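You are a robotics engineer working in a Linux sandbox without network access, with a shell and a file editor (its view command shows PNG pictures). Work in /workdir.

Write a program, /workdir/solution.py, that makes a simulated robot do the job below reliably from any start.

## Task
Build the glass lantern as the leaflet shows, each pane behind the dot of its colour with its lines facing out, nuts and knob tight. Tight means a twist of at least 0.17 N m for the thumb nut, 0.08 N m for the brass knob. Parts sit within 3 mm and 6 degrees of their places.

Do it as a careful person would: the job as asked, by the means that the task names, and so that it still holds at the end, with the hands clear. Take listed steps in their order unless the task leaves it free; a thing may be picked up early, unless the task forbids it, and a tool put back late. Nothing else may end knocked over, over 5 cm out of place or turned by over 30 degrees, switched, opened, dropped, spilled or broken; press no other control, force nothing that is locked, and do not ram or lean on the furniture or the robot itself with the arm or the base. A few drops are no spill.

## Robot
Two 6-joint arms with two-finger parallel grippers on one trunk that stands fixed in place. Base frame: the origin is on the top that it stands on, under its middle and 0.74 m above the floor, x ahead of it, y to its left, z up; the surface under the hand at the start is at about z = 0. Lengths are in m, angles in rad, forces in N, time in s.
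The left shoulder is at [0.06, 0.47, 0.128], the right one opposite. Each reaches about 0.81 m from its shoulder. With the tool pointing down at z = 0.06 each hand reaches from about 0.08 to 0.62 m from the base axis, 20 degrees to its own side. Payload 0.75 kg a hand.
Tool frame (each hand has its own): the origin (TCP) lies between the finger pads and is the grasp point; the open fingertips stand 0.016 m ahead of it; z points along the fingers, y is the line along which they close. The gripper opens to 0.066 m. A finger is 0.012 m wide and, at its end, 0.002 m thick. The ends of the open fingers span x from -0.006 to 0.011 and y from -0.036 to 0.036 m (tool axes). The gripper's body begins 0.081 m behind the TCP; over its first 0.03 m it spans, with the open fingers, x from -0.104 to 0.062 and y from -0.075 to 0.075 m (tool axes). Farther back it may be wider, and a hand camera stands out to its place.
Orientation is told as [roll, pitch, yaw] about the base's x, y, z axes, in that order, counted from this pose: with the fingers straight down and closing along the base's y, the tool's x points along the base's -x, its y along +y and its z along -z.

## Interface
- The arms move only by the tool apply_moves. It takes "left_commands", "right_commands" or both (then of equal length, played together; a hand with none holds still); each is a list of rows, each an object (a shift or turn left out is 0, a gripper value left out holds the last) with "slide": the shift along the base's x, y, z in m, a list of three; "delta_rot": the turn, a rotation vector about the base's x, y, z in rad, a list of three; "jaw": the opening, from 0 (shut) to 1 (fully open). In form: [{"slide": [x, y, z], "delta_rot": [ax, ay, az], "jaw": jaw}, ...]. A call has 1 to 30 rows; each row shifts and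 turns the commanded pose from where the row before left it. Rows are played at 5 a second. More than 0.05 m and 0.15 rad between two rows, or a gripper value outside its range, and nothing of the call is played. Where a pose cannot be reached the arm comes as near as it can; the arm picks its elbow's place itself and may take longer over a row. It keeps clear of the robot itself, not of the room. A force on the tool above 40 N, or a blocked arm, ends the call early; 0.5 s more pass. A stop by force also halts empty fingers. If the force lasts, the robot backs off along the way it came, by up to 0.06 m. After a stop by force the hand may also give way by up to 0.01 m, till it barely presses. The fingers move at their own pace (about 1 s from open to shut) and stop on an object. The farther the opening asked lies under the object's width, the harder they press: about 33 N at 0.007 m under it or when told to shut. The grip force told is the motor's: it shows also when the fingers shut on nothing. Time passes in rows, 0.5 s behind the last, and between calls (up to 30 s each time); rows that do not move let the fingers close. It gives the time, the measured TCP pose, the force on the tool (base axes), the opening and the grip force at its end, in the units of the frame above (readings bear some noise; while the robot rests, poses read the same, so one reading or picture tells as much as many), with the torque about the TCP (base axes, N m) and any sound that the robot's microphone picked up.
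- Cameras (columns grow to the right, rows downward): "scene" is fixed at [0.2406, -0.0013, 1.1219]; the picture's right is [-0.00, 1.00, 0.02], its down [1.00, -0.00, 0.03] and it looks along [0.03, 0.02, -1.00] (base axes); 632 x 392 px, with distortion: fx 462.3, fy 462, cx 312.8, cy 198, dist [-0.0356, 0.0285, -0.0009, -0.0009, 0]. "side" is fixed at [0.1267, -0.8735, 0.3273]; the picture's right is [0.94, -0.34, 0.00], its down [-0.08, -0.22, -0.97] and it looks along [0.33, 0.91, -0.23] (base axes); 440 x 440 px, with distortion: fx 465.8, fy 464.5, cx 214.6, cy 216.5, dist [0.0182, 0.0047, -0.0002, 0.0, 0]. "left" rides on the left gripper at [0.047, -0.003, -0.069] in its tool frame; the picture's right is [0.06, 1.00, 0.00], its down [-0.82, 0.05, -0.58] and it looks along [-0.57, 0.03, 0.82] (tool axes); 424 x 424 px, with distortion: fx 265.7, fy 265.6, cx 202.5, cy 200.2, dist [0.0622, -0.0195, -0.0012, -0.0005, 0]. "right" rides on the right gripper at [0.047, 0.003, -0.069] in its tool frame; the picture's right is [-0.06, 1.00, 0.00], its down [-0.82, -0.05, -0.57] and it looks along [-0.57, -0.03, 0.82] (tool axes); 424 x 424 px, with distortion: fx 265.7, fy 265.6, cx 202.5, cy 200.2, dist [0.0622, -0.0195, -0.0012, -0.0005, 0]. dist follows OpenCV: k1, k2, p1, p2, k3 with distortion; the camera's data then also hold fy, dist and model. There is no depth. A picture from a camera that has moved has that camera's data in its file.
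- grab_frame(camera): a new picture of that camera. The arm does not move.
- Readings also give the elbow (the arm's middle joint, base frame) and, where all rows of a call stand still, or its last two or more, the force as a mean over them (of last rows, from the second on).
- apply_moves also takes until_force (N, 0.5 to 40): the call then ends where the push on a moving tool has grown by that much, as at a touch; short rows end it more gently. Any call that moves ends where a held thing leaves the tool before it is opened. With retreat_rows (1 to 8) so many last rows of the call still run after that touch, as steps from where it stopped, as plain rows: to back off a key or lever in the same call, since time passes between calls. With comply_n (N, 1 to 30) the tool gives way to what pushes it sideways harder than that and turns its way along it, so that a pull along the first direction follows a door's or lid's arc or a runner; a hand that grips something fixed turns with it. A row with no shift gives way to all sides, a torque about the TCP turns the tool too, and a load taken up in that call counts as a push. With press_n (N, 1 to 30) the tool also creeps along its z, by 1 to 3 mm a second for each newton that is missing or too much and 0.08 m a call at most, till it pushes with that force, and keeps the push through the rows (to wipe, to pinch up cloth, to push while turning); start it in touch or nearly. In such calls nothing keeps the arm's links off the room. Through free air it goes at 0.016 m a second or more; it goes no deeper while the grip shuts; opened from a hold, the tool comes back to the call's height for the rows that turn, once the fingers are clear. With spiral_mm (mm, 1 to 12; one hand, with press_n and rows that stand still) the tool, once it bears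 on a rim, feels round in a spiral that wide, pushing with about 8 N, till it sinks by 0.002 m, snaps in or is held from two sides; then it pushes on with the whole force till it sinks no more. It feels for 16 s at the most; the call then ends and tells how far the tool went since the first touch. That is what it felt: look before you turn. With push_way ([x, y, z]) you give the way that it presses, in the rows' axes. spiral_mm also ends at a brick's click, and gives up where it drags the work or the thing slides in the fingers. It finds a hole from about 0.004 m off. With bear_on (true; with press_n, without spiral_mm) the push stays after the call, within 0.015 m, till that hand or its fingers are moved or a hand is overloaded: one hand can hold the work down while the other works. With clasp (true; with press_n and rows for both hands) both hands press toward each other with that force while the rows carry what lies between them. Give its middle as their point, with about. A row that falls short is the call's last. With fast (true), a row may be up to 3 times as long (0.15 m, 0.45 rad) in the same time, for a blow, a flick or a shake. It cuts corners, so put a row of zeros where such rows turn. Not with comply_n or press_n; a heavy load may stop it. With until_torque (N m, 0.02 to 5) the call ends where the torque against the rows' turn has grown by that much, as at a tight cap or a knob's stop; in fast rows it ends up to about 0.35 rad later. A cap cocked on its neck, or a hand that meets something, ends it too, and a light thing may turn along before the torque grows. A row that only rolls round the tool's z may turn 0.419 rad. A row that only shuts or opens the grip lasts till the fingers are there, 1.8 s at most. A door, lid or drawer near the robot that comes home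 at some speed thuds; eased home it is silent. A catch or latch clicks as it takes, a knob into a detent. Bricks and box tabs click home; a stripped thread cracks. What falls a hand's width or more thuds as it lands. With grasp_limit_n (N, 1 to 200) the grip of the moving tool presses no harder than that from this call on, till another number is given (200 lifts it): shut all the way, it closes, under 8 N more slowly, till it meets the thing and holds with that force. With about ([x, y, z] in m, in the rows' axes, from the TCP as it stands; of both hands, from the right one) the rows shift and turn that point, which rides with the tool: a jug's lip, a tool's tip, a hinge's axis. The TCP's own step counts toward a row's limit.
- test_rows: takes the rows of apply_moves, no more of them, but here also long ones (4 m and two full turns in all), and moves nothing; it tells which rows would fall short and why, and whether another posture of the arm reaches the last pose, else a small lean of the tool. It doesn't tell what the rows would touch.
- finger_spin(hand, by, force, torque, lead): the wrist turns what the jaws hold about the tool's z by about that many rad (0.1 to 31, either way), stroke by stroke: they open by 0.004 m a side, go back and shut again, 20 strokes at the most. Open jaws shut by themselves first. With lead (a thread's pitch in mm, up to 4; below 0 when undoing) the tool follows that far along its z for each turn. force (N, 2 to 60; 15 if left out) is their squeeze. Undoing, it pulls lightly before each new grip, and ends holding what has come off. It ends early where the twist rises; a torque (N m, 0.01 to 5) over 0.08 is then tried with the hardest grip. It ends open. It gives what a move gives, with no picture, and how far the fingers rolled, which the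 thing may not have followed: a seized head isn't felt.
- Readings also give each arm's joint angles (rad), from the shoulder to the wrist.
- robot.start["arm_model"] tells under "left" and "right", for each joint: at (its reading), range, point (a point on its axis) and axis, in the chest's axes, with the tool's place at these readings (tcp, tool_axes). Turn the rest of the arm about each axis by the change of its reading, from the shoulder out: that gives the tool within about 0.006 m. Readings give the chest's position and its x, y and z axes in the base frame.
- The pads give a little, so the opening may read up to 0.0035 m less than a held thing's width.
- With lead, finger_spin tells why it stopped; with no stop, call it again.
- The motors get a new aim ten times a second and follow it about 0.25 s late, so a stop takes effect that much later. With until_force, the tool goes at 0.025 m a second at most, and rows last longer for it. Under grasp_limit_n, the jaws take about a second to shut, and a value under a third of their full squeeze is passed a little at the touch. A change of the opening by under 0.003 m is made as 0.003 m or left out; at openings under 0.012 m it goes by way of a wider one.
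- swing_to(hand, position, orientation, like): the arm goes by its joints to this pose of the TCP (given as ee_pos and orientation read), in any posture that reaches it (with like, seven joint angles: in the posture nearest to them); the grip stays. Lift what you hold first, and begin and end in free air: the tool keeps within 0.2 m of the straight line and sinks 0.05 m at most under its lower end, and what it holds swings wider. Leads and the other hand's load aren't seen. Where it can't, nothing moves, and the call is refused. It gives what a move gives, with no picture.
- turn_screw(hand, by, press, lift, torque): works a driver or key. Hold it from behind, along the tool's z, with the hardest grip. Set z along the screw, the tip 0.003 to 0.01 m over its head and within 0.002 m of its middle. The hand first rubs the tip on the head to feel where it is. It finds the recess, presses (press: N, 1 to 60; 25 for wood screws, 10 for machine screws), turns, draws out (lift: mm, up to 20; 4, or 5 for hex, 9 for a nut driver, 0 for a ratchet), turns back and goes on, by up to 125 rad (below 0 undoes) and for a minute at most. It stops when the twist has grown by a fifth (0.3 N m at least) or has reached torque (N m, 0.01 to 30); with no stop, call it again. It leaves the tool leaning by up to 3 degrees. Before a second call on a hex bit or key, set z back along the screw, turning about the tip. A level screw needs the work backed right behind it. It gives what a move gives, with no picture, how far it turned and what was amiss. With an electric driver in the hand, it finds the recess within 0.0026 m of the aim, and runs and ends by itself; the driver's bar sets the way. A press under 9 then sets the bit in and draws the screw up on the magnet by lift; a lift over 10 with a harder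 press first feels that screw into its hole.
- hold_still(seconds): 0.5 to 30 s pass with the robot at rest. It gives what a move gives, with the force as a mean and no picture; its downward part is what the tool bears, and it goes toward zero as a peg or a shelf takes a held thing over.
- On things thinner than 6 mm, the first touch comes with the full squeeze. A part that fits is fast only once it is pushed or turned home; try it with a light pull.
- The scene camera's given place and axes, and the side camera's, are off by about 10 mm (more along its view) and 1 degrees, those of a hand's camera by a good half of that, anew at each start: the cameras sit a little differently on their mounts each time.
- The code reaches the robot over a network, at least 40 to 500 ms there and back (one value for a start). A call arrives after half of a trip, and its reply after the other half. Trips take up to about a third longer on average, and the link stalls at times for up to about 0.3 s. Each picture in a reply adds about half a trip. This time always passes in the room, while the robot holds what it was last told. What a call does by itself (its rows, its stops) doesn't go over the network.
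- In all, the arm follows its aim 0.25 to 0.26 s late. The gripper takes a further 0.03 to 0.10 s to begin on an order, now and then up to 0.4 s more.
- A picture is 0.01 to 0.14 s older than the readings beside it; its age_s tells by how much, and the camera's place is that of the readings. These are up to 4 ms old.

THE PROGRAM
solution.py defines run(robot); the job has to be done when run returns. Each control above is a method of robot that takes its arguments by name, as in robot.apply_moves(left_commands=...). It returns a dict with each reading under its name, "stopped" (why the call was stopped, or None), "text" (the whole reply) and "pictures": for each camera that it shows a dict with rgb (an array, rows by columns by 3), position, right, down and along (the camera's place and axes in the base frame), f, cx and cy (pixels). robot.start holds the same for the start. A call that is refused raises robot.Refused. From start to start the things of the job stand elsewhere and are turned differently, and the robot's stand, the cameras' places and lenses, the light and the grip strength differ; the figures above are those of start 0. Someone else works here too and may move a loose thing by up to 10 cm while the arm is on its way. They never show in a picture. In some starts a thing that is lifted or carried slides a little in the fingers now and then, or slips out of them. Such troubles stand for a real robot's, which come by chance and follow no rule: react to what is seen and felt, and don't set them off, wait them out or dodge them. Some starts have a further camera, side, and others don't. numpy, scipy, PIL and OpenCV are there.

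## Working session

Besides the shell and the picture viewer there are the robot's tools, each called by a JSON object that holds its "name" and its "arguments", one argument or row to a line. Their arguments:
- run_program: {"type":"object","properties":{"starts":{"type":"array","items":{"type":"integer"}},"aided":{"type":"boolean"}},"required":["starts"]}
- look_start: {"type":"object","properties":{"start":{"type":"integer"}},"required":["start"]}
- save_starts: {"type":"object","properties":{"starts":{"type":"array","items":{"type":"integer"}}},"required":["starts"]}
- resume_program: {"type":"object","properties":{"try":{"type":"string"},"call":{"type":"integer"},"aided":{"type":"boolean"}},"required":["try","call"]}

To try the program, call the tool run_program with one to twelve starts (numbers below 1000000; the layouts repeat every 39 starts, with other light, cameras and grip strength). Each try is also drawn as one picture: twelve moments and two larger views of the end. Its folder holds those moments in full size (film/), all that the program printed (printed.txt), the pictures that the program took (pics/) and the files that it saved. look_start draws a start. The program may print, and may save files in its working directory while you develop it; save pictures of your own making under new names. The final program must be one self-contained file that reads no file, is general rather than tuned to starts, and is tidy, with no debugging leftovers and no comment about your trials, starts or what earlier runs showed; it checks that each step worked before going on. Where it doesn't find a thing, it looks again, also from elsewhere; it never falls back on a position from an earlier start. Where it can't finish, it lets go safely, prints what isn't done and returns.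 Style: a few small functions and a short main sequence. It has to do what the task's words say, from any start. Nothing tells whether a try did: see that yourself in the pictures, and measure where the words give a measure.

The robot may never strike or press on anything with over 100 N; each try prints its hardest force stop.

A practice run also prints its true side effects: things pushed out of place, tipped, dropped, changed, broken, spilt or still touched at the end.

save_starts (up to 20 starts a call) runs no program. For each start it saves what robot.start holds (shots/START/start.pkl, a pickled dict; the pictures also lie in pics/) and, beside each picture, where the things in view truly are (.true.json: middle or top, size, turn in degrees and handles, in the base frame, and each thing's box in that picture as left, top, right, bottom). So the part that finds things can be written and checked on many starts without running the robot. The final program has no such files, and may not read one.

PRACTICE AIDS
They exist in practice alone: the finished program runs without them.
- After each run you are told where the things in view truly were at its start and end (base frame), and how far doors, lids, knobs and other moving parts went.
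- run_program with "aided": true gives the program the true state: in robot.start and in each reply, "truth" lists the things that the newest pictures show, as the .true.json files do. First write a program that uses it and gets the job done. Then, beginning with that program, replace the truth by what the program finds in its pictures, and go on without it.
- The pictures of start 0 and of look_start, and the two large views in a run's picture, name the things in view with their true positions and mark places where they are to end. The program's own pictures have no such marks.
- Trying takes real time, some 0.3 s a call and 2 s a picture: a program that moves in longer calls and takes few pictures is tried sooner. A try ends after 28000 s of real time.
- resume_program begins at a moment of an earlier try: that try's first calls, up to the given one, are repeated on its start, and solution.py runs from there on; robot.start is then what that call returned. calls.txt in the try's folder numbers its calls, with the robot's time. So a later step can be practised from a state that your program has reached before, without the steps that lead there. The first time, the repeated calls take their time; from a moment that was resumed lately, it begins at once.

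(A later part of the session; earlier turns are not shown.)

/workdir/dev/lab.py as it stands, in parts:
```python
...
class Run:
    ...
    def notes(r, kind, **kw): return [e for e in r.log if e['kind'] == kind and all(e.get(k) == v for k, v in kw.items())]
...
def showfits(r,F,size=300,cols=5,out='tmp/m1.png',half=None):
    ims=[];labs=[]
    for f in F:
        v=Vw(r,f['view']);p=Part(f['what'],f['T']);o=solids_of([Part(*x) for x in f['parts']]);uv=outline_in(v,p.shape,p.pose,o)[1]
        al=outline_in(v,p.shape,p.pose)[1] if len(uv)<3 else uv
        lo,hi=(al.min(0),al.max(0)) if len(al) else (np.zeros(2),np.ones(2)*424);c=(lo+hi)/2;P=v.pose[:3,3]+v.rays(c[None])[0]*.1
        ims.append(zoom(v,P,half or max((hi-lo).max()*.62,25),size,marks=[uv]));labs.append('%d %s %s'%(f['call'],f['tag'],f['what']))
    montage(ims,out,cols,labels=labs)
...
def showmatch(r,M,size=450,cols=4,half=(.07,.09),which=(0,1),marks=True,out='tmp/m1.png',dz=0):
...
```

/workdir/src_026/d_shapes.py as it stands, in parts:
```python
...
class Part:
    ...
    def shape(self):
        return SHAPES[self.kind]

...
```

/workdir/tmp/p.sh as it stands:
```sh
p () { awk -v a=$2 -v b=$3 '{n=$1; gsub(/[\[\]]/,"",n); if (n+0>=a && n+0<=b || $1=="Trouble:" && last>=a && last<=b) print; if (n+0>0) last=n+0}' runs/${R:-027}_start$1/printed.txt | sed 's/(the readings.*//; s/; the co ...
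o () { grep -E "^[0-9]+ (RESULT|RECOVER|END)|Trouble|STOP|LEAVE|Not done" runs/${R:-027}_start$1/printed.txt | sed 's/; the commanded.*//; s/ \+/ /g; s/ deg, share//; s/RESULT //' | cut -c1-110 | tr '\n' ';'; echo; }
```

```bash
cd /workdir && . tmp/p.sh; export R=030; o 107; echo; W=150 p 107 400 560
```

```text
262 cup [ 1.2 -0.2 -0.5] 0.0 0.76;293 candle [ 0.9 1.2 -0.1] 0.0 0.76;333 post 1 [ 0.3 -0. -0.5] -1.1 0.88;364 post 2 [-0.2 0.7 -0.2] 0.6 0.85;405 post 3 [ 0.2 -0.8 -1. ] 0.7 0.57;454 post 4 [-0.4 -0.3 -0.1] -0.4 0.96;500 post 5 [ 0.2 0.8 -0.2] 0.3 0.96;537 post 6 [ 0.2 0.1 -0.1] 0.6 0.91;579 blue pane [ 0. -0.2 1.6] 0.8 0.81;618 purple pane [ 0. -0.1 -0.1] 0.4 0.85;657 red pane [ 0. -0.2 -0.2] -0.3 0.80;Trouble: the orange pane does not go in;899 RECOVER;Trouble: no free way for the right arm;904 RECOVER;Trouble: the orange pane does not go in;1198 RECOVER;Trouble: the right arm does not get there;1268 RECOVER;Trouble: the right arm does not get there;1272 RECOVER;Trouble: the right arm does not get there;Not done: orange pane, yellow pane, green pane, top ring, thumb nut 1, thumb nut 2, thumb nut 3, cap, knob;Trouble: the right arm does not get there;1280 RECOVER;Trouble: the right arm does not get there;1284 RECOVER;Trouble: the right arm does not get there;1288 RECOVER;Trouble: no free way for the right arm;1292 RECOVER;Trouble: no free way for the right arm;1295 RECOVER;Trouble: no free way for the right arm;Not done: the hands are not parked;1298 END ;

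 400 M lower 0.79/184 L 0.81/471 off 0.5 -1.6 4.4 -0.2 tilt 0.2 0.2 | part -1.3 2.5 0.6
 405 M leave 0.57/244 L 0.80/558 off 0.2 -0.8 -1.0 0.7 tilt 0 0 | part 0.6 -0.6 -0.5
405 RESULT post 3 [ 0.2 -0.8 -1. ] 0.7 deg, share 0.57
405 ---- post 4
 405 plan post left cost 0.86 lean 0.46 q5 0.98 -> 2.59 (0.1s)
 405 plan post left cost 1.25 lean 0.46 q5 0.91 -> 2.27 (0.1s)
 405 plan post left cost 1.04 lean 0.46 q5 1.05 -> 2.59 (0.1s)
 408 standing/take post 0.89 n[88] 2.0 0.4 -1.1 0 0 0.4
 411 standing/close_in post 0.89 n[87] 0.1 0 0.5 0 0 0.5
 414 standing/close_in post 0.91 n[127] 0 -0.2 0.3 0 0 0
 415 grip post opening 0.0214 off 1.0 -0.1 0.9 
 418 WATCH right d 0.201 dip 0.30 skew -0.00 along -0.48 lean 0.77 (3.5s)
 420 M hover 0.87/179 L 0.70/794 off 0.9 3.4 146.2 -1.7 tilt -1.4 -0.5 | part -0.8 0 0.7
 423 M line_up 0.83/172 L 0.75/732 off 2.4 -0.5 125.4 0.1 tilt 0.6 -0.1 | part 0.6 1.2 0
 426 M line_up 0.83/174 L 0.74/737 off -1.2 -0.3 127.0 0.4 tilt -0.8 0.4 | part -0.7 -1.4 0
 429 M line_up 0.89/173 L 0.75/736 off 1.1 -0.6 129.2 -0.2 tilt -0.3 -0.3 | part 0 0 0.1
 432 M line_up 0.88/174 L 0.76/734 off 1.6 1.9 125.0 0.1 tilt 0.3 -0.1 | part 0.3 0.1 0.1
 435 M line_up 0.83/173 L 0.75/731 off -2.4 -0.9 132.2 0.1 tilt -1.5 0 | part -0.5 -1.1 -0.1
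 438 M line_up 0.89/173 L 0.77/743 off 3.2 0.3 122.8 0.2 tilt 0.6 -0.3 | part 0.2 1.2 0.1
 441 M line_up 0.89/172 L 0.75/738 off 0 -0.6 128.4 0 tilt -0.2 0.1 | part -0.6 0.3 -0.1
 441 LINED probe [0. 0.] off [-0.03 -0.56 5.41] turn 0 tilt [-0.2 0.1] [ 1.7 -10.2 8.7]
 444 M lower 0.94/167 L 0.75/728 off 0.3 -0.6 118.3 0 tilt 0.3 0.3 | part -0.6 1.2 0.2
 447 M lower 0.89/126 L 0.74/716 off -0.2 0 100.2 -0.6 tilt 0.2 0 | part -0.5 0.2 -0.1
 450 M lower 0.91/119 L 0.81/432 off -0.2 0.1 -0.3 0.1 tilt 0.2 0.3 | part -0.9 0.7 -0.1
 454 M leave 0.96/199 L 0.76/778 off -0.4 -0.3 -0.1 -0.4 tilt 0 0 | part 0.8 -0.5 0.8
454 RESULT post 4 [-0.4 -0.3 -0.1] -0.4 deg, share 0.96
454 ---- post 5
 454 plan post left cost 1.23 lean 0.46 q5 -2.61 -> -2.46 (0.1s)
 454 plan post left cost 1.16 lean 0.46 q5 -2.43 -> -2.46 (0.1s)
 459 standing/take post 0.81 n[128] -1.9 1.1 -3.2 0 0 -3.2
 462 standing/close_in post 0.89 n[82] -0.2 -0.2 1.2 0 0 0.6
 466 standing/close_in post 0.91 n[82] 0.1 -0.2 -0.2 0 0 -0.2
 467 grip post opening 0.0223 off -1.0 0.8 1.7 
 470 WATCH right d 0.201 dip 0.31 skew -0.51 along -0.56 lean 0.77 (3.6s)
 472 M hover 0.95/133 L 0.89/643 off -0.3 0.3 139.6 -0.2 tilt -3.8 -2.0 | part 0.8 -0.7 1.0
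 475 M line_up 0.96/133 L 0.88/664 off -0.8 -2.2 113.9 0 tilt -1.3 -1.1 | part 0.8 0.1 -0.1
 478 M line_up 0.95/135 L 0.89/667 off 0.6 -0.9 113.2 0.4 tilt -1.4 -0.7 | part 0.1 0 0
 481 M line_up 0.94/132 L 0.91/682 off 0.6 -1.2 116.3 -0.1 tilt -1.3 -1.1 | part 0.2 0.3 -0.1
 484 M line_up 0.96/133 L 0.88/669 off -1.9 0.3 114.2 -0.1 tilt -2.0 -0.4 | part -0.1 -0.2 0
 487 M line_up 0.95/133 L 0.88/679 off -0.3 -0.4 111.0 0.3 tilt -1.3 -0.6 | part 0 0.1 0.1
 487 LINED probe [0. 0.] off [-0.35 -0.38 0.02] turn 0.3 tilt [-1.3 -0.6] [ 7.3 -12.7 9.3]
 490 M lower 0.95/134 L 0.88/672 off -1.5 -1.3 105.5 0.4 tilt -1.4 -1.1 | part 0.3 0.1 0
 493 M lower 0.96/133 L 0.88/679 off -0.2 -0.5 89.0 0 tilt -0.3 -0.2 | part -0.1 0 0
 496 M lower 0.93/124 L 0.85/479 off 0.1 0.1 -0.2 0 tilt -0.1 0.1 | part -0.5 0.3 0.4
 500 M leave 0.96/202 L 0.88/695 off 0.2 0.8 -0.2 0.3 tilt 0 0 | part 0 0.3 -0.6
500 RESULT post 5 [ 0.2 0.8 -0.2] 0.3 deg, share 0.96
500 ---- post 6
 500 plan post left cost 0.65 lean -0.35 q5 1.15 -> 0.10 (0.1s)
 503 standing/take post 0.88 n[132] -0.5 1.7 -3.0 0 0 -0.8
 506 standing/close_in post 0.97 n[144] -0.2 -0.1 0.6 0 0 0.1
 509 standing/close_in post 0.97 n[144] -0.5 0 0.5 0 0 0.1
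 510 grip post opening 0.0227 off 1.4 0.1 1.8 
 513 WATCH right d 0.226 dip 0.29 skew -0.75 along -0.04 lean 0.76 (3.8s)
 515 M hover 0.86/160 L 0.87/892 off -0.4 -0.3 153.8 -0.1 tilt -0.2 -0.1 | part 1.1 -0.9 0.2
 518 M line_up 0.84/160 L 0.86/840 off 0.6 1.4 128.6 -0.3 tilt -0.3 0.1 | part 0 0.1 0
 521 M line_up 0.88/159 L 0.87/843 off -1.0 -0.8 127.8 0.5 tilt -0.1 -0.2 | part 0.2 -0.5 0
 524 M line_up 0.87/160 L 0.87/847 off 0.2 0.5 126.8 -0.4 tilt 0 -0.1 | part 0 0 0
 524 LINED probe [0. 0.] off [0.23 0.52 3.83] turn -0.4 tilt [-0. -0.1] [ 13.3 -26.5 10.8]
 527 M lower 0.86/160 L 0.87/824 off -0.2 -0.6 115.1 -0.5 tilt 0.1 -0.2 | part 0 0.3 -0.1
 530 M lower 0.89/159 L 0.86/781 off -0.4 0 97.2 0.8 tilt 0.2 0.1 | part -0.4 0.8 0
 533 M lower 0.90/131 L 0.88/606 off 0.4 -0.6 0.4 0.5 tilt 0.2 0.1 | part -0.1 1.1 0.2
 537 M leave 0.91/221 L 0.87/638 off 0.2 0.1 -0.1 0.6 tilt 0 0 | part 0.1 -0.2 -0.3
537 RESULT post 6 [ 0.2 0.1 -0.1] 0.6 deg, share 0.91
537 ---- blue pane
 540 _lines/fetch pane 1.00 n[50] -0.3 -1.6 -4.2 0 0 0
 540 LINES 0.653 facing 82
 543 _lines/fetch pane 1.00 n[50] 0.8 2.1 -2.3 0 0 0
 543 LINES 0.114 facing -98
 543 plan pane blue right cost 0.71 lean 0.00 q5 0.83 -> 2.08 (0.1s)
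 545 standing/take pane 0.95 n[70] 1.2 0.2 -3.8 0 0 -0.2
 548 standing/close_in pane 0.87 n[70] 0.1 0 0.9 0 0 0.1
 551 standing/close_in pane 0.80 n[70] 0.1 0 0.4 0 0 -0.6
 552 grip pane opening 0.0052 off 0.6 -0.6 0.3 
 555 WATCH left d 0.227 dip 0.29 skew -1.00 along -0.36 lean 0.77 (4.9s)
 557 M hover 0.76/104 L 0.76/1281 off 2.0 2.5 134.7 -0.8 tilt 0.6 -0.7 | part 0.6 -0.3 -0.3
 560 M line_up 0.86/103 L 0.74/1099 off -0.8 -0.2 105.7 -0.2 tilt 0.1 0.2 | part -0.2 0.1 0.2
```

```bash
cd /workdir && . tmp/p.sh; export R=030; W=150 p 107 364 405; cat > tmp/a.py <<'E'
from dev.lab import *
r=Run('030_start107')
M=[m for m in r.notes('match') if 364<m['call']<=405]
print([m['call'] for m in M])
showmatch(r,M[-4:],size=450,cols=4,half=(.06,.07),dz=-.01)
E
./py tmp/a.py
```

```text
 364 M leave 0.85/213 L 0.94/493 off -0.2 0.7 -0.2 0.6 tilt 0 0 | part 1.3 0.9 0.3
364 RESULT post 2 [-0.2 0.7 -0.2] 0.6 deg, share 0.85
364 ---- post 3
 364 plan post left cost 0.38 lean -0.24 q5 -2.38 -> 0.09 (0.1s)
 364 plan post left cost 0.36 lean -0.24 q5 -2.29 -> 0.09 (0.1s)
 364 plan post left cost 0.45 lean -0.24 q5 -2.28 -> 0.09 (0.1s)
 364 plan post left cost 0.34 lean -0.24 q5 -0.45 -> -0.52 (0.1s)
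 367 standing/take post 0.70 n[124] 0.1 2.4 -3.7 0 0 -0.5
 370 standing/close_in post 0.80 n[124] -0.5 -0.3 0.5 0 0 -0.1
 373 standing/close_in post 0.85 n[135] 0.1 0 0.6 0 0 0
 374 grip post opening 0.0227 off 0.4 0.8 1.7 
 377 WATCH right d 0.224 dip 0.30 skew 0.00 along 0.65 lean 0.77 (3.2s)
 379 M hover 0.78/166 L 0.86/789 off -3.2 -2.2 117.0 0.4 tilt 1.0 0.3 | part 0.2 -0.8 0.6
 382 M line_up 0.79/167 L 0.88/789 off -0.2 0 121.9 -0.2 tilt -0.6 0.1 | part 0.1 -0.1 -0.1
 382 LINED probe [0. 0.] off [-0.22 -0.05 10.94] turn -0.2 tilt [-0.6 0.1] [ 4.7 -28.3 10.1]
 385 M lower 0.84/167 L 0.87/734 off 0.5 0.2 107.2 -0.7 tilt -1.4 -0.3 | part 0.1 -0.1 0.1
 388 M lower 0.83/167 L 0.86/715 off 0.9 -0.3 92.4 -0.3 tilt -1.7 -1.1 | part 1.0 -1.2 0.3
 391 M lower 0.72/167 L 0.82/499 off 0.9 -1.1 4.4 0.1 tilt 0.4 0.1 | part -0.3 1.9 0
 394 M lower 0.79/163 L 0.84/492 off 0.7 -0.7 4.4 0.6 tilt -0.1 -0.1 | part -0.4 1.9 0.3
 397 M lower 0.73/172 L 0.83/481 off 0.8 -1.3 4.4 -1.0 tilt 0.3 0.1 | part -0.5 2.0 0.2
 400 M lower 0.79/184 L 0.81/471 off 0.5 -1.6 4.4 -0.2 tilt 0.2 0.2 | part -1.3 2.5 0.6
 405 M leave 0.57/244 L 0.80/558 off 0.2 -0.8 -1.0 0.7 tilt 0 0 | part 0.6 -0.6 -0.5
405 RESULT post 3 [ 0.2 -0.8 -1. ] 0.7 deg, share 0.57
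405 ---- post 4
 405 plan post left cost 0.86 lean 0.46 q5 0.98 -> 2.59 (0.1s)
 405 plan post left cost 1.25 lean 0.46 q5 0.91 -> 2.27 (0.1s)
 405 plan post left cost 1.04 lean 0.46 q5 1.05 -> 2.59 (0.1s)
[379, 382, 385, 388, 391, 394, 397, 400, 405]
```

View /workdir/tmp/m1.png

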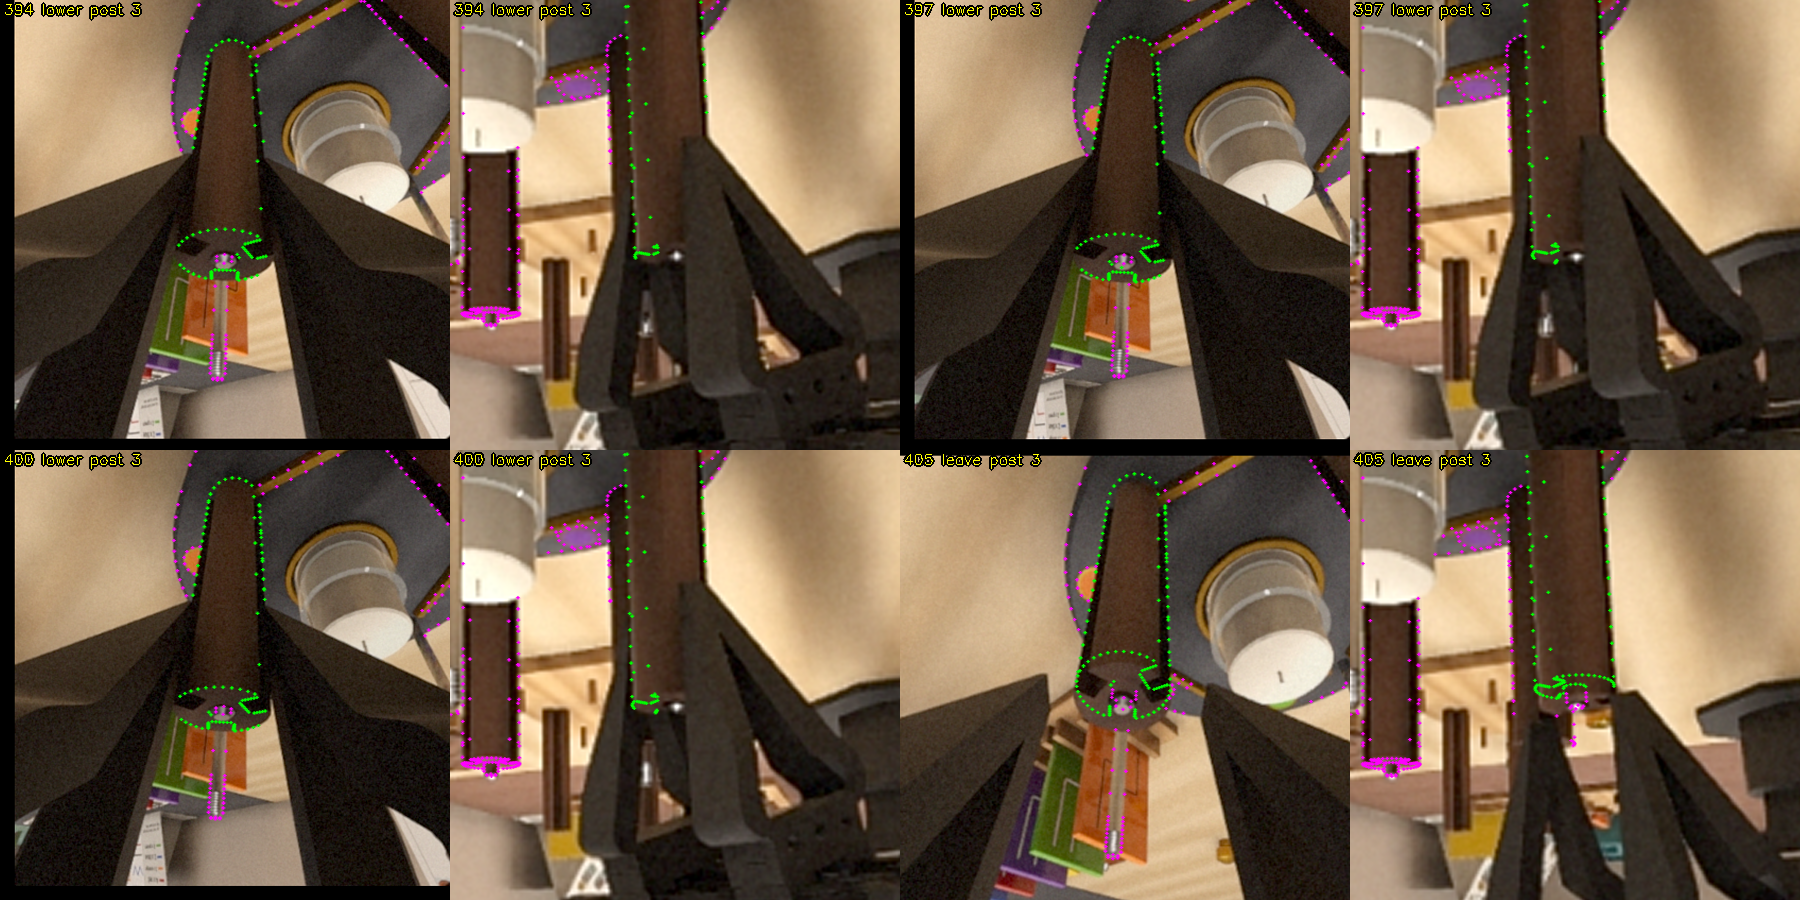

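```bash
cd /workdir && . tmp/p.sh; export R=030; o 109; echo; o 110; echo; W=150 p 110 955 1030
```

```text
Trouble: the cup is no longer where it was seen;215 RECOVER;318 cup [ 1.1 -0.3 -0.6] 0.0 0.73;349 candle [ 0.8 0.7 -0. ] 0.0 0.87;383 post 1 [ 0.3 -0.2 -0.6] 0.1 0.75;421 post 2 [ 0. -0.2 -0.5] -0.9 0.70;453 post 3 [-0.8 -0.3 -0.8] -0.0 0.78;Trouble: the post is no longer where it was seen;456 RECOVER;Trouble: the post is no longer where it was seen;531 RECOVER;637 post 4 [-0.4 -0.1 0.3] 0.8 0.91;Trouble: the post is no longer where it was seen;641 RECOVER;Trouble: the post is no longer where it was seen;716 RECOVER;Trouble: the post is no longer where it was seen;792 RECOVER;Trouble: the post is no longer where it was seen;867 RECOVER;Trouble: the post is no longer where it was seen;942 RECOVER;Trouble: the post is no longer where it was seen;Not done: post 5, post 6, yellow pane, green pane, blue pane, purple pane, red pane, orange pane, top ring, th;1023 END ;

240 cup [-0.7 -1. -0.4] 0.0 0.79;268 candle [-0.7 -0.2 -0.1] 0.0 0.91;299 post 1 [ 0.7 -0.3 -1. ] 0.4 0.82;340 post 2 [-0.4 -0.8 -0.2] 0.5 0.76;385 post 3 [-0.4 -0.7 -1.2] 1.2 0.83;425 post 4 [-0.5 0.5 -0.3] 0.5 0.90;457 post 5 [ 0. 0.2 -0.1] -0.3 0.90;488 post 6 [ 0.2 0.6 -0.1] -1.0 0.93;533 yellow pane [0. 0.3 0.3] 0.4 0.84;575 green pane [ 0. -0.8 1.1] 0.6 0.73;616 blue pane [-0. -0. 0.5] -0.5 0.91;656 purple pane [-0. 0.2 -0. ] -0.3 0.91;707 red pane [ 0. -0.7 -0.1] -0.9 0.95;747 orange pane [ 0. 0.7 -0.2] -0.5 0.87;784 top ring [ 0.1 -0. -0.9] -0.1 0.87;956 thumb nut 1 [ 0.9 -0.4 -0.2] 0.0 0.95;Trouble: no free way for the left arm;970 RECOVER; [975] STOP apply_moves stopped in row 10 (left hand): the force on the tool passed its limit at 65 N (the rea;Trouble: stopped in row 10 (left hand): the force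 on the tool passed its limit at 65 N (the readings are from ;975 RECOVER; [980] STOP apply_moves stopped in row 9 (left hand): the force on the tool passed its limit at 67 N (the read;Trouble: stopped in row 9 (left hand): the force on the tool passed its limit at 67 N (the readings are from a;980 RECOVER; [985] STOP apply_moves stopped in row 8 (left hand): the force on the tool passed its limit at 40 N (the read;Trouble: stopped in row 8 (left hand): the force on the tool passed its limit at 40 N (the readings are from a;985 RECOVER; [990] STOP apply_moves stopped in row 9 (left hand): the force on the tool passed its limit at 48 N (the read;Trouble: stopped in row 9 (left hand): the force on the tool passed its limit at 48 N (the readings are from a;990 RECOVER; [995] STOP apply_moves stopped in row 9 (left hand): the force on the tool passed its limit at 48 N (the read;Trouble: stopped in row 9 (left hand): the force on the tool passed its limit at 48 N (the readings are from a;Not done: thumb nut 2, thumb nut 3, cap, knob; [1000] STOP apply_moves stopped in row 9 (left hand): the force on the tool passed its limit at 53 N (the rea;Trouble: stopped in row 9 (left hand): the force on the tool passed its limit at 53 N (the readings are from a;1000 RECOVER; [1005] STOP apply_moves stopped in row 9 (left hand): the force on the tool passed its limit at 53 N (the rea;Trouble: stopped in row 9 (left hand): the force on the tool passed its limit at 53 N (the readings are from a;1005 RECOVER; [1010] STOP apply_moves stopped in row 8 (left hand): the force on the tool passed its limit at 40 N (the rea;Trouble: stopped in row 8 (left hand): the force on the tool passed its limit at 40 N (the readings are from a;1010 RECOVER; [1015] STOP apply_moves stopped in row 9 (left hand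): the force on the tool passed its limit at 48 N (the rea;Trouble: stopped in row 9 (left hand): the force on the tool passed its limit at 48 N (the readings are from a;1015 RECOVER; [1020] STOP apply_moves stopped in row 9 (left hand): the force on the tool passed its limit at 67 N (the rea;Trouble: stopped in row 9 (left hand): the force on the tool passed its limit at 67 N (the readings are from a;1020 RECOVER; [1025] STOP apply_moves stopped in row 9 (left hand): the force on the tool passed its limit at 48 N (the rea;Trouble: stopped in row 9 (left hand): the force on the tool passed its limit at 48 N (the readings are from a;Not done: the hands are not parked;1025 END ;

 956 M leave 0.95/102 L 0.85/335 off 0.9 -0.4 -0.2 0 tilt 0 0 | part -0.2 0.7 -0.1
956 RESULT thumb nut 1 [ 0.9 -0.4 -0.2] 0 deg, share 0.95
956 ---- thumb nut 2
 956 plan none nut
 956 plan none nut
 956 plan nut left cost 0.58 lean 0.24 q5 0.01 -> 2.22 (0.4s)
 956 plan none nut
 956 plan nut left cost 1.51 lean 0.46 q5 0.01 -> 1.91 (0.3s)
 956 plan nut right cost 0.57 lean 0.00 q5 -2.25 -> 0.02 (0.1s)
 959 standing/take nut 0.97 n[37] -0.2 -0.1 -2.4 0 0 0
 962 standing/close_in nut 0.93 n[37] -0.1 0 -1.5 0 0 0
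 965 standing/close_in nut 0.83 n[37] 0.2 0.2 2.0 0 0 0
 968 standing/close_in nut 0.81 n[37] -0.1 0.1 -0.4 0 0 0
 969 grip nut opening 0.0238 off 0.9 -0.1 0.6 
Trouble: no free way for the left arm
970 RECOVER
 [975] STOP apply_moves stopped in row 10 (left hand): the force on the tool passed its limit at 65 N 
Trouble: stopped in row 10 (left hand): the force on the tool passed its limit at 65 N 
975 RECOVER
 [980] STOP apply_moves stopped in row 9 (left hand): the force on the tool passed its limit at 67 N 
Trouble: stopped in row 9 (left hand): the force on the tool passed its limit at 67 N 
980 RECOVER
 [985] STOP apply_moves stopped in row 8 (left hand): the force on the tool passed its limit at 40 N 
Trouble: stopped in row 8 (left hand): the force on the tool passed its limit at 40 N 
985 RECOVER
 [990] STOP apply_moves stopped in row 9 (left hand): the force on the tool passed its limit at 48 N 
Trouble: stopped in row 9 (left hand): the force on the tool passed its limit at 48 N 
990 RECOVER
 [995] STOP apply_moves stopped in row 9 (left hand): the force on the tool passed its limit at 48 N 
Trouble: stopped in row 9 (left hand): the force on the tool passed its limit at 48 N 
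 [1000] STOP apply_moves stopped in row 9 (left hand): the force on the tool passed its limit at 53 N 
Trouble: stopped in row 9 (left hand): the force on the tool passed its limit at 53 N 
1000 RECOVER
 [1005] STOP apply_moves stopped in row 9 (left hand): the force on the tool passed its limit at 53 N 
Trouble: stopped in row 9 (left hand): the force on the tool passed its limit at 53 N 
1005 RECOVER
 [1010] STOP apply_moves stopped in row 8 (left hand): the force on the tool passed its limit at 40 N 
Trouble: stopped in row 8 (left hand): the force on the tool passed its limit at 40 N 
1010 RECOVER
 [1015] STOP apply_moves stopped in row 9 (left hand): the force on the tool passed its limit at 48 N 
Trouble: stopped in row 9 (left hand): the force on the tool passed its limit at 48 N 
1015 RECOVER
 [1020] STOP apply_moves stopped in row 9 (left hand): the force on the tool passed its limit at 67 N 
Trouble: stopped in row 9 (left hand): the force on the tool passed its limit at 67 N 
1020 RECOVER
 [1025] STOP apply_moves stopped in row 9 (left hand): the force on the tool passed its limit at 48 N 
Trouble: stopped in row 9 (left hand): the force on the tool passed its limit at 48 N 
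1025 END 
```

```bash
cd /workdir && cat > tmp/a.py <<'E'
from dev.lab import *
import glob,os
low=[]
for d in sorted(glob.glob('runs/0[23][089]_start*')):
    if not os.path.exists(d+'/log.pkl'): continue
    r=Run(d[5:])
    F=[f for f in r.notes('fit') if f['tag'].startswith('standing/take')]
    print(d[5:], ' '.join('%s%.0f'%(f['what'][:2],100*f['share']) for f in F if f['share']<.8))
E
./py tmp/a.py
```

```text
028_start43 cu68 cu64
028_start48 cu58 po78
028_start67 cu66 cu67 nu78 cu68 nu79
028_start75 cu53 po75
028_start76 cu58
028_start80 cu68 kn68
029_start86 cu50 ca76 po79
029_start89 cu45 pa79 pa77 pa61 pa71 pa71 pa65 nu77
029_start90 cu70 po78 po72 po77 po61 po69 nu77
029_start91 cu51 pa79 pa67 pa79 pa65
029_start92 cu57 ca77 pa60 pa80 nu78
029_start93 cu75 nu80
029_start96 cu0 cu58 cu59 po78 pa73 pa77 pa78
029_start97 cu42 pa61 pa79 pa77 pa66 pa62 pa58 kn77
030_start101 po70 po76 po75 po69 nu72 kn7 kn78
030_start104 cu45 ca77 po72 po63 pa79 pa78 pa71 nu75 nu75 nu77 kn71
030_start107 cu76 po70
030_start108 cu48 cu3 cu56 ca77 pa78 pa64 pa71 pa60 pa49 pa63 nu77
030_start109 cu0 cu80 po76 po62 po57 po63 po55 po60 po54 po56 po59 po59
030_start110 cu52
030_start111 cu66 nu65 cu66 po14 po78 po75 po77 po74 pa78 nu71 nu78 kn77
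030_start99 cu64 nu72 kn75
```

```bash
cd /workdir && cat > tmp/a.py <<'E'
from dev.lab import *
r=Run('030_start109')
F=[f for f in r.notes('fit') if f['tag'].startswith('standing/take') and f['what']=='post' and f['share']<.7][:5]
r2=Run('030_start111')
showfits(r,F,size=380,cols=5,out='tmp/m1.png')
F=[f for f in r2.notes('fit') if f['tag'].startswith('standing/take') and f['what']=='post'][:5]
showfits(r2,F,size=380,cols=5,out='tmp/m2.png')
a=cv2.imread('tmp/m1.png');b=cv2.imread('tmp/m2.png');cv2.imwrite('tmp/m1.png',np.vstack([a,b]))
r=Run('030_start110')
for n in range(969,981):
    name,kw,q=r.replies[n]; print(n,name,{k:(len(v) if isinstance(v,list) else v) for k,v in kw.items()},np.round(q['left_ee_pos'],3),np.round(q['left_orientation'],2),np.round(q['left_joint angles'],2),np.round(q['right_ee_pos'],3), q['left_ft_force'])
E
./py tmp/a.py
```

```text
969 apply_moves {'left_commands': 1, 'grasp_limit_n': 20} [0.198 0.256 0.035] [-0.01  0.53 -1.13] [ 1.03  0.24  0.    2.05 -0.04  1.38 -0.08] [ 0.254 -0.548  0.283] [3.7, -5.3, 6.9]
970 apply_moves {'left_commands': 9} [0.198 0.254 0.095] [-0.01  0.52 -1.12] [ 1.03  0.12  0.    1.97 -0.04  1.57 -0.08] [ 0.254 -0.548  0.283] [-0.5, -0.1, -9.0]
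971 apply_moves {'left_commands': 2} [0.198 0.254 0.096] [-0.01  0.52 -1.12] [ 1.03  0.12  0.    1.97 -0.04  1.57 -0.08] [ 0.254 -0.548  0.283] [0.6, -1.8, -0.3]
972 apply_moves {'right_commands': 2} [0.198 0.254 0.096] [-0.01  0.52 -1.12] [ 1.03  0.12  0.    1.97 -0.04  1.57 -0.08] [ 0.254 -0.548  0.282] [1.5, -1.0, -0.2]
973 apply_moves {'right_commands': 1} [0.198 0.254 0.096] [-0.01  0.52 -1.12] [ 1.03  0.12  0.    1.97 -0.04  1.57 -0.08] [ 0.254 -0.548  0.282] [1.2, -1.7, -0.6]
974 apply_moves {'left_commands': 15} [0.197 0.254 0.234] [ 0.    0.51 -1.11] [ 1.03 -0.02  0.    1.66 -0.04  2.01 -0.08] [ 0.254 -0.547  0.281] [-0.4, 0.5, -9.1]
975 apply_moves {'left_commands': 11} [0.116 0.184 0.103] [ 0.    0.47 -1.1 ] [1.31 0.18 0.   1.85 0.09 1.58 0.18] [ 0.253 -0.547  0.281] [-2.0, 6.1, -3.1]
976 apply_moves {'left_commands': 2} [0.116 0.185 0.104] [ 0.    0.48 -1.1 ] [1.31 0.18 0.   1.85 0.09 1.59 0.18] [ 0.253 -0.547  0.281] [-3.2, 11.2, -4.0]
977 apply_moves {'right_commands': 2} [0.116 0.185 0.104] [ 0.    0.48 -1.1 ] [1.31 0.18 0.   1.85 0.09 1.59 0.18] [ 0.253 -0.547  0.282] [-2.0, 8.6, -3.0]
978 apply_moves {'right_commands': 1} [0.116 0.184 0.104] [ 0.    0.48 -1.1 ] [1.31 0.18 0.   1.85 0.09 1.59 0.18] [ 0.254 -0.547  0.282] [-3.3, 8.9, -1.9]
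979 apply_moves {'left_commands': 15} [0.116 0.184 0.23 ] [ 0.01  0.49 -1.1 ] [1.31 0.08 0.   1.54 0.1  2.   0.23] [ 0.254 -0.547  0.282] [-0.3, 0.4, -9.0]
980 apply_moves {'left_commands': 10} [0.117 0.186 0.105] [ 0.01  0.49 -1.1 ] [1.31 0.18 0.   1.84 0.09 1.6  0.19] [ 0.254 -0.548  0.282] [-1.9, 9.2, -3.9]
```

View /workdir/tmp/m1.png

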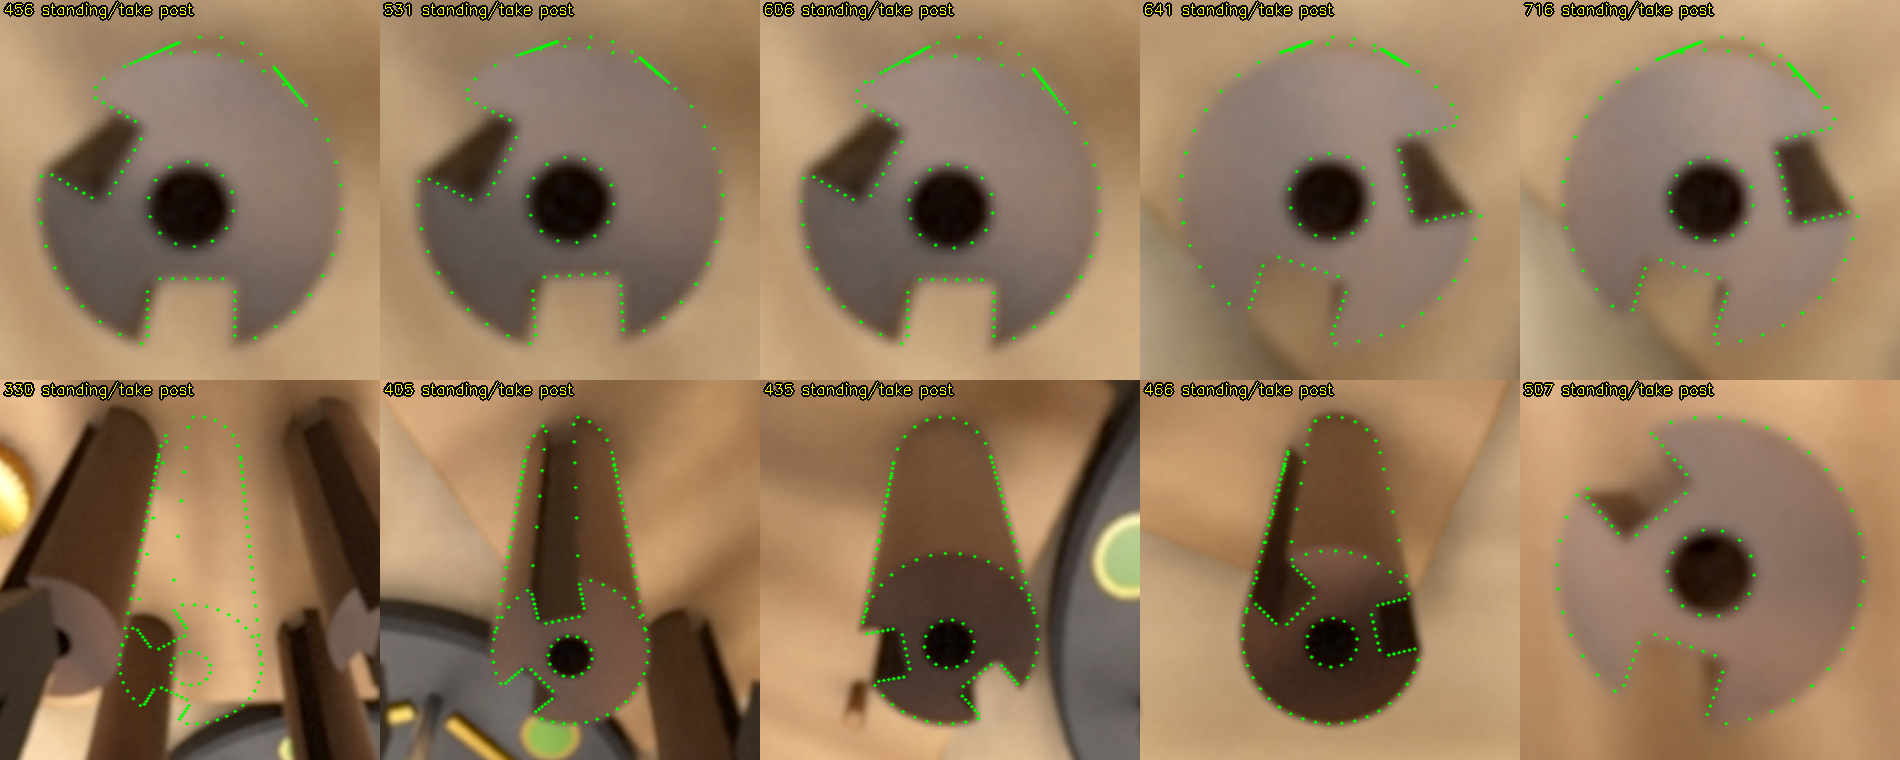

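View /workdir/runs/030_start110/film.png

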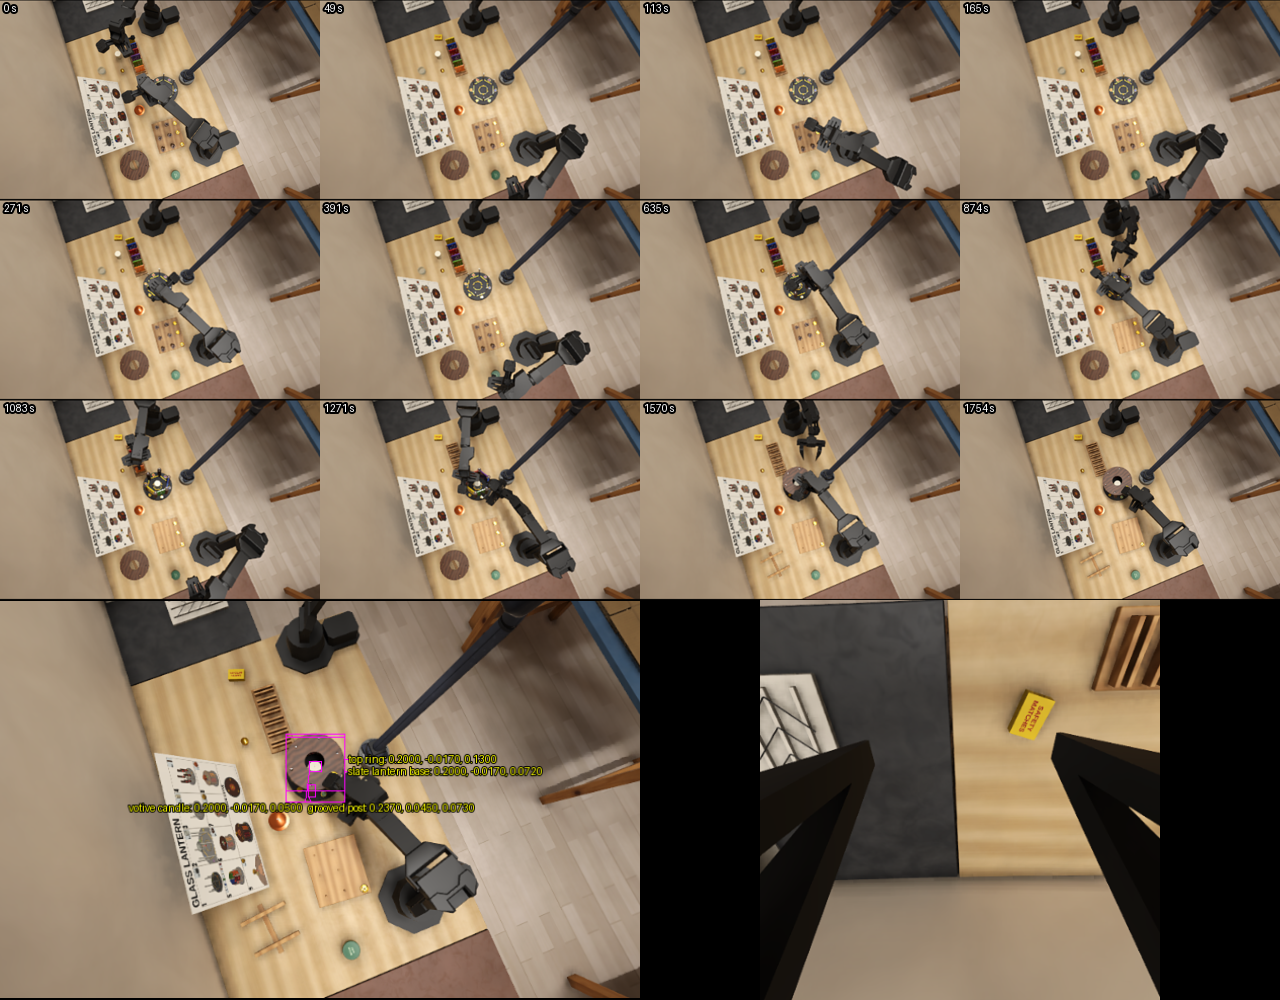

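```bash
cd /workdir && cat > tmp/a.py <<'E'
from dev.lab import *
r=Run('030_start110')
for n in (975,980):
    name,kw,q=r.replies[n]; p=np.array(r.replies[n-1][2]['left_ee_pos'])
    for row in kw['left_commands']:
        p=p+row['slide']; print(n,p.round(3),np.round(row.get('delta_rot',[0,0,0]),2))
    print(q['text'][:900])
print(r.notes('cal')[-1]['cal'][0][0]); print(r.notes('cal')[-1]['base'])
print([(k,T[:3,3].round(3)) for k,T,c in r.notes('survey')[-1]['found']])
E
./py tmp/a.py; ls runs/030_start110/film
```

```text
975 [0.197 0.253 0.229] [0.01 0.01 0.  ]
975 [0.177 0.235 0.202] [ 0.02  0.01 -0.  ]
975 [0.157 0.218 0.181] [ 0. -0. -0.]
975 [0.137 0.201 0.161] [ 0.  0. -0.]
975 [0.116 0.185 0.14 ] [ 0.  0. -0.]
975 [0.116 0.185 0.113] [-0.  0. -0.]
975 [0.116 0.185 0.086] [-0.  0. -0.]
975 [0.116 0.185 0.07 ] [-0.  0. -0.]
975 [0.116 0.186 0.062] [-0.  0. -0.]
975 [0.116 0.186 0.06 ] [-0.  0. -0.]
975 [0.116 0.186 0.06 ] [0 0 0]
time: 1666.9
left_ee_pos: [0.1164, 0.1838, 0.1027]
left_orientation: [0.002, 0.473, -1.105]
left_ft_force: [-2.0, 6.1, -3.1]
left_wrist_torque: [-0.6, -0.14, 0.04]
left_gripper_width: 0.0238
left_finger_force: 17.7
left_joint angles: [1.314, 0.176, 0.0, 1.852, 0.093, 1.58, 0.185]
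left_elbow: [0.088, 0.363, 0.4131]
right_ee_pos: [0.2534, -0.5473, 0.2814]
right_orientation: [0.007, -0.019, -0.099]
right_ft_force: [-1.5, 0.0, -2.3]
right_wrist_torque: [-0.05, -0.29, 0.01]
right_gripper_width: 0.0659
right_finger_force: 0.0
right_joint angles: [-0.391, -0.49, 0.0, 1.859, 0.012, 1.758, -0.291]
right_elbow: [-0.022, -0.4361, 0.4209]
left joints allow a turn about the tool's z of: [3.142, -2.793]
chest position: [0.0, -0.0001, 0.1282]
chest axes: [[1.0, -0.0001, 0.0], [0.0001, 1.0, 0.0], [0.0, 0.0, 1.0]]
stops so far: 1, the hardest at 65 N
stopped in row 10 (left hand): the force on the tool p
980 [0.116 0.183 0.222] [ 0.03  0.01 -0.01]
980 [0.118 0.183 0.188] [ 0.03  0.01 -0.  ]
980 [0.118 0.184 0.162] [ 0.01  0.   -0.  ]
980 [0.118 0.185 0.136] [ 0.01  0.01 -0.  ]
980 [0.118 0.185 0.109] [-0.  0. -0.]
980 [0.118 0.185 0.083] [-0.  0. -0.]
980 [0.118 0.185 0.066] [-0.  0. -0.]
980 [0.118 0.186 0.058] [-0.  0. -0.]
980 [0.118 0.185 0.056] [-0.  0.  0.]
980 [0.118 0.185 0.056] [0 0 0]
time: 1675.6
left_ee_pos: [0.1174, 0.1859, 0.1052]
left_orientation: [0.008, 0.49, -1.099]
left_ft_force: [-1.9, 9.2, -3.9]
left_wrist_torque: [-0.46, -0.06, 0.05]
left_gripper_width: 0.0238
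left_finger_force: 17.8
left_joint angles: [1.309, 0.18, 0.0, 1.845, 0.091, 1.602, 0.187]
left_elbow: [0.0889, 0.3617, 0.4131]
right_ee_pos: [0.2536, -0.5475, 0.282]
right_orientation: [0.005, -0.021, -0.1]
right_ft_force: [-1.3, 0.2, -2.8]
right_wrist_torque: [-0.09, -0.31, -0.03]
right_gripper_width: 0.0659
right_finger_force: 0.1
right_joint angles: [-0.391, -0.49, 0.0, 1.855, 0.012, 1.759, -0.291]
right_elbow: [-0.022, -0.4361, 0.4209]
left joints allow a turn about the tool's z of: [3.142, -2.793]
chest position: [0.0, 0.0, 0.1282]
chest axes: [[1.0, 0.0, 0.0], [0.0, 1.0, 0.0], [0.0, 0.0, 1.0]]
stops so far: 2, the hardest at 67 N
stopped in row 9 (left hand): the force on the tool passed its li
[-0.0014 -0.0061 -0.0026 -0.0291 -0.0393 -0.0626]
[[ 0.8779 -0.4788  0.      0.2034]
 [ 0.4788  0.8779  0.     -0.0195]
 [ 0.      0.      1.      0.    ]
 [ 0.      0.      0.      1.    ]]
[('ring', array([0.52 , 0.388, 0.018])), ('post', array([0.26 , 0.366, 0.015])), ('post', array([0.314, 0.295, 0.014])), ('post', array([0.32 , 0.36 , 0.014])), ('post', array([0.307, 0.231, 0.015])), ('post', array([0.254, 0.302, 0.015])), ('post', array([0.248, 0.237, 0.013])), ('pane', array([ 0.271, -0.154,  0.011])), ('pane', array([ 0.266, -0.233,  0.01 ])), ('pane', array([ 0.269, -0.194,  0.011])), ('pane', array([ 0.265, -0.273,  0.009])), ('pane', array([ 0.26 , -0.354,  0.011])), ('pane', array([ 0.263, -0.313,  0.01 ])), ('cap', array([0.372, 0.085, 0.001])), ('candle', array([ 0.37 , -0.318,  0.   ])), ('cup', array([ 0.512, -0.258, -0.001])), ('nut', array([0.199, 0.308, 0.015])), ('nut', array([0.202, 0.384, 0.016])), ('nut', array([0.194, 0.248, 0.015])), ('knob', array([ 0.384, -0.208, -0.   ]))]
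00_0s.png
01_49s.png
02_113s.png
03_165s.png
04_271s.png
05_391s.png
06_635s.png
07_874s.png
08_1083s.png
09_1271s.png
10_1570s.png
11_1754s.png
```

```bash
cd /workdir && cat > tmp/a.py <<'E'
from dev.lab import *
r=Run('030_start110')
a=cv2.imread('runs/030_start110/film/11_1754s.png');print(a.shape)
b=cv2.imread('runs/030_start110/film/10_1570s.png')
sc=r.start['pictures']['scene']['rgb'][...,::-1]
ims=[cv2.resize(x,None,fx=900/x.shape[1],fy=900/x.shape[1],interpolation=cv2.INTER_CUBIC) for x in (a,sc)]
h=max(i.shape[0] for i in ims)
cv2.imwrite('tmp/m1.png',np.hstack([cv2.copyMakeBorder(i,0,h-i.shape[0],0,0,0) for i in ims]))
print(r.replies[975][2]['text'][850:]); print(r.replies[975][2]['pictures'].keys())
E
./py tmp/a.py; tail -30 runs/030_start110/printed.txt | cut -c1-300 | tail -8
```

```text
(400, 640, 3)
ped in row 10 (left hand): the force on the tool passed its limit at 65 N (the readings are from after the stop); the commanded pose is now the measured one
dict_keys([])
1015 RECOVER
  [1020] STOP apply_moves stopped in row 9 (left hand): the force on the tool passed its limit at 67 N (the readings are from after the stop); the commanded pose is now the measured one
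Trouble: stopped in row 9 (left hand): the force on the tool passed its limit at 67 N (the readings are from after the stop); the commanded pose is now the measured one
1020 RECOVER
  [1025] STOP apply_moves stopped in row 9 (left hand): the force on the tool passed its limit at 48 N (the readings are from after the stop); the commanded pose is now the measured one
Trouble: stopped in row 9 (left hand): the force on the tool passed its limit at 48 N (the readings are from after the stop); the commanded pose is now the measured one
Not done: the hands are not parked
1025 END                                                                                                                                                                                                                                                                                                    
```

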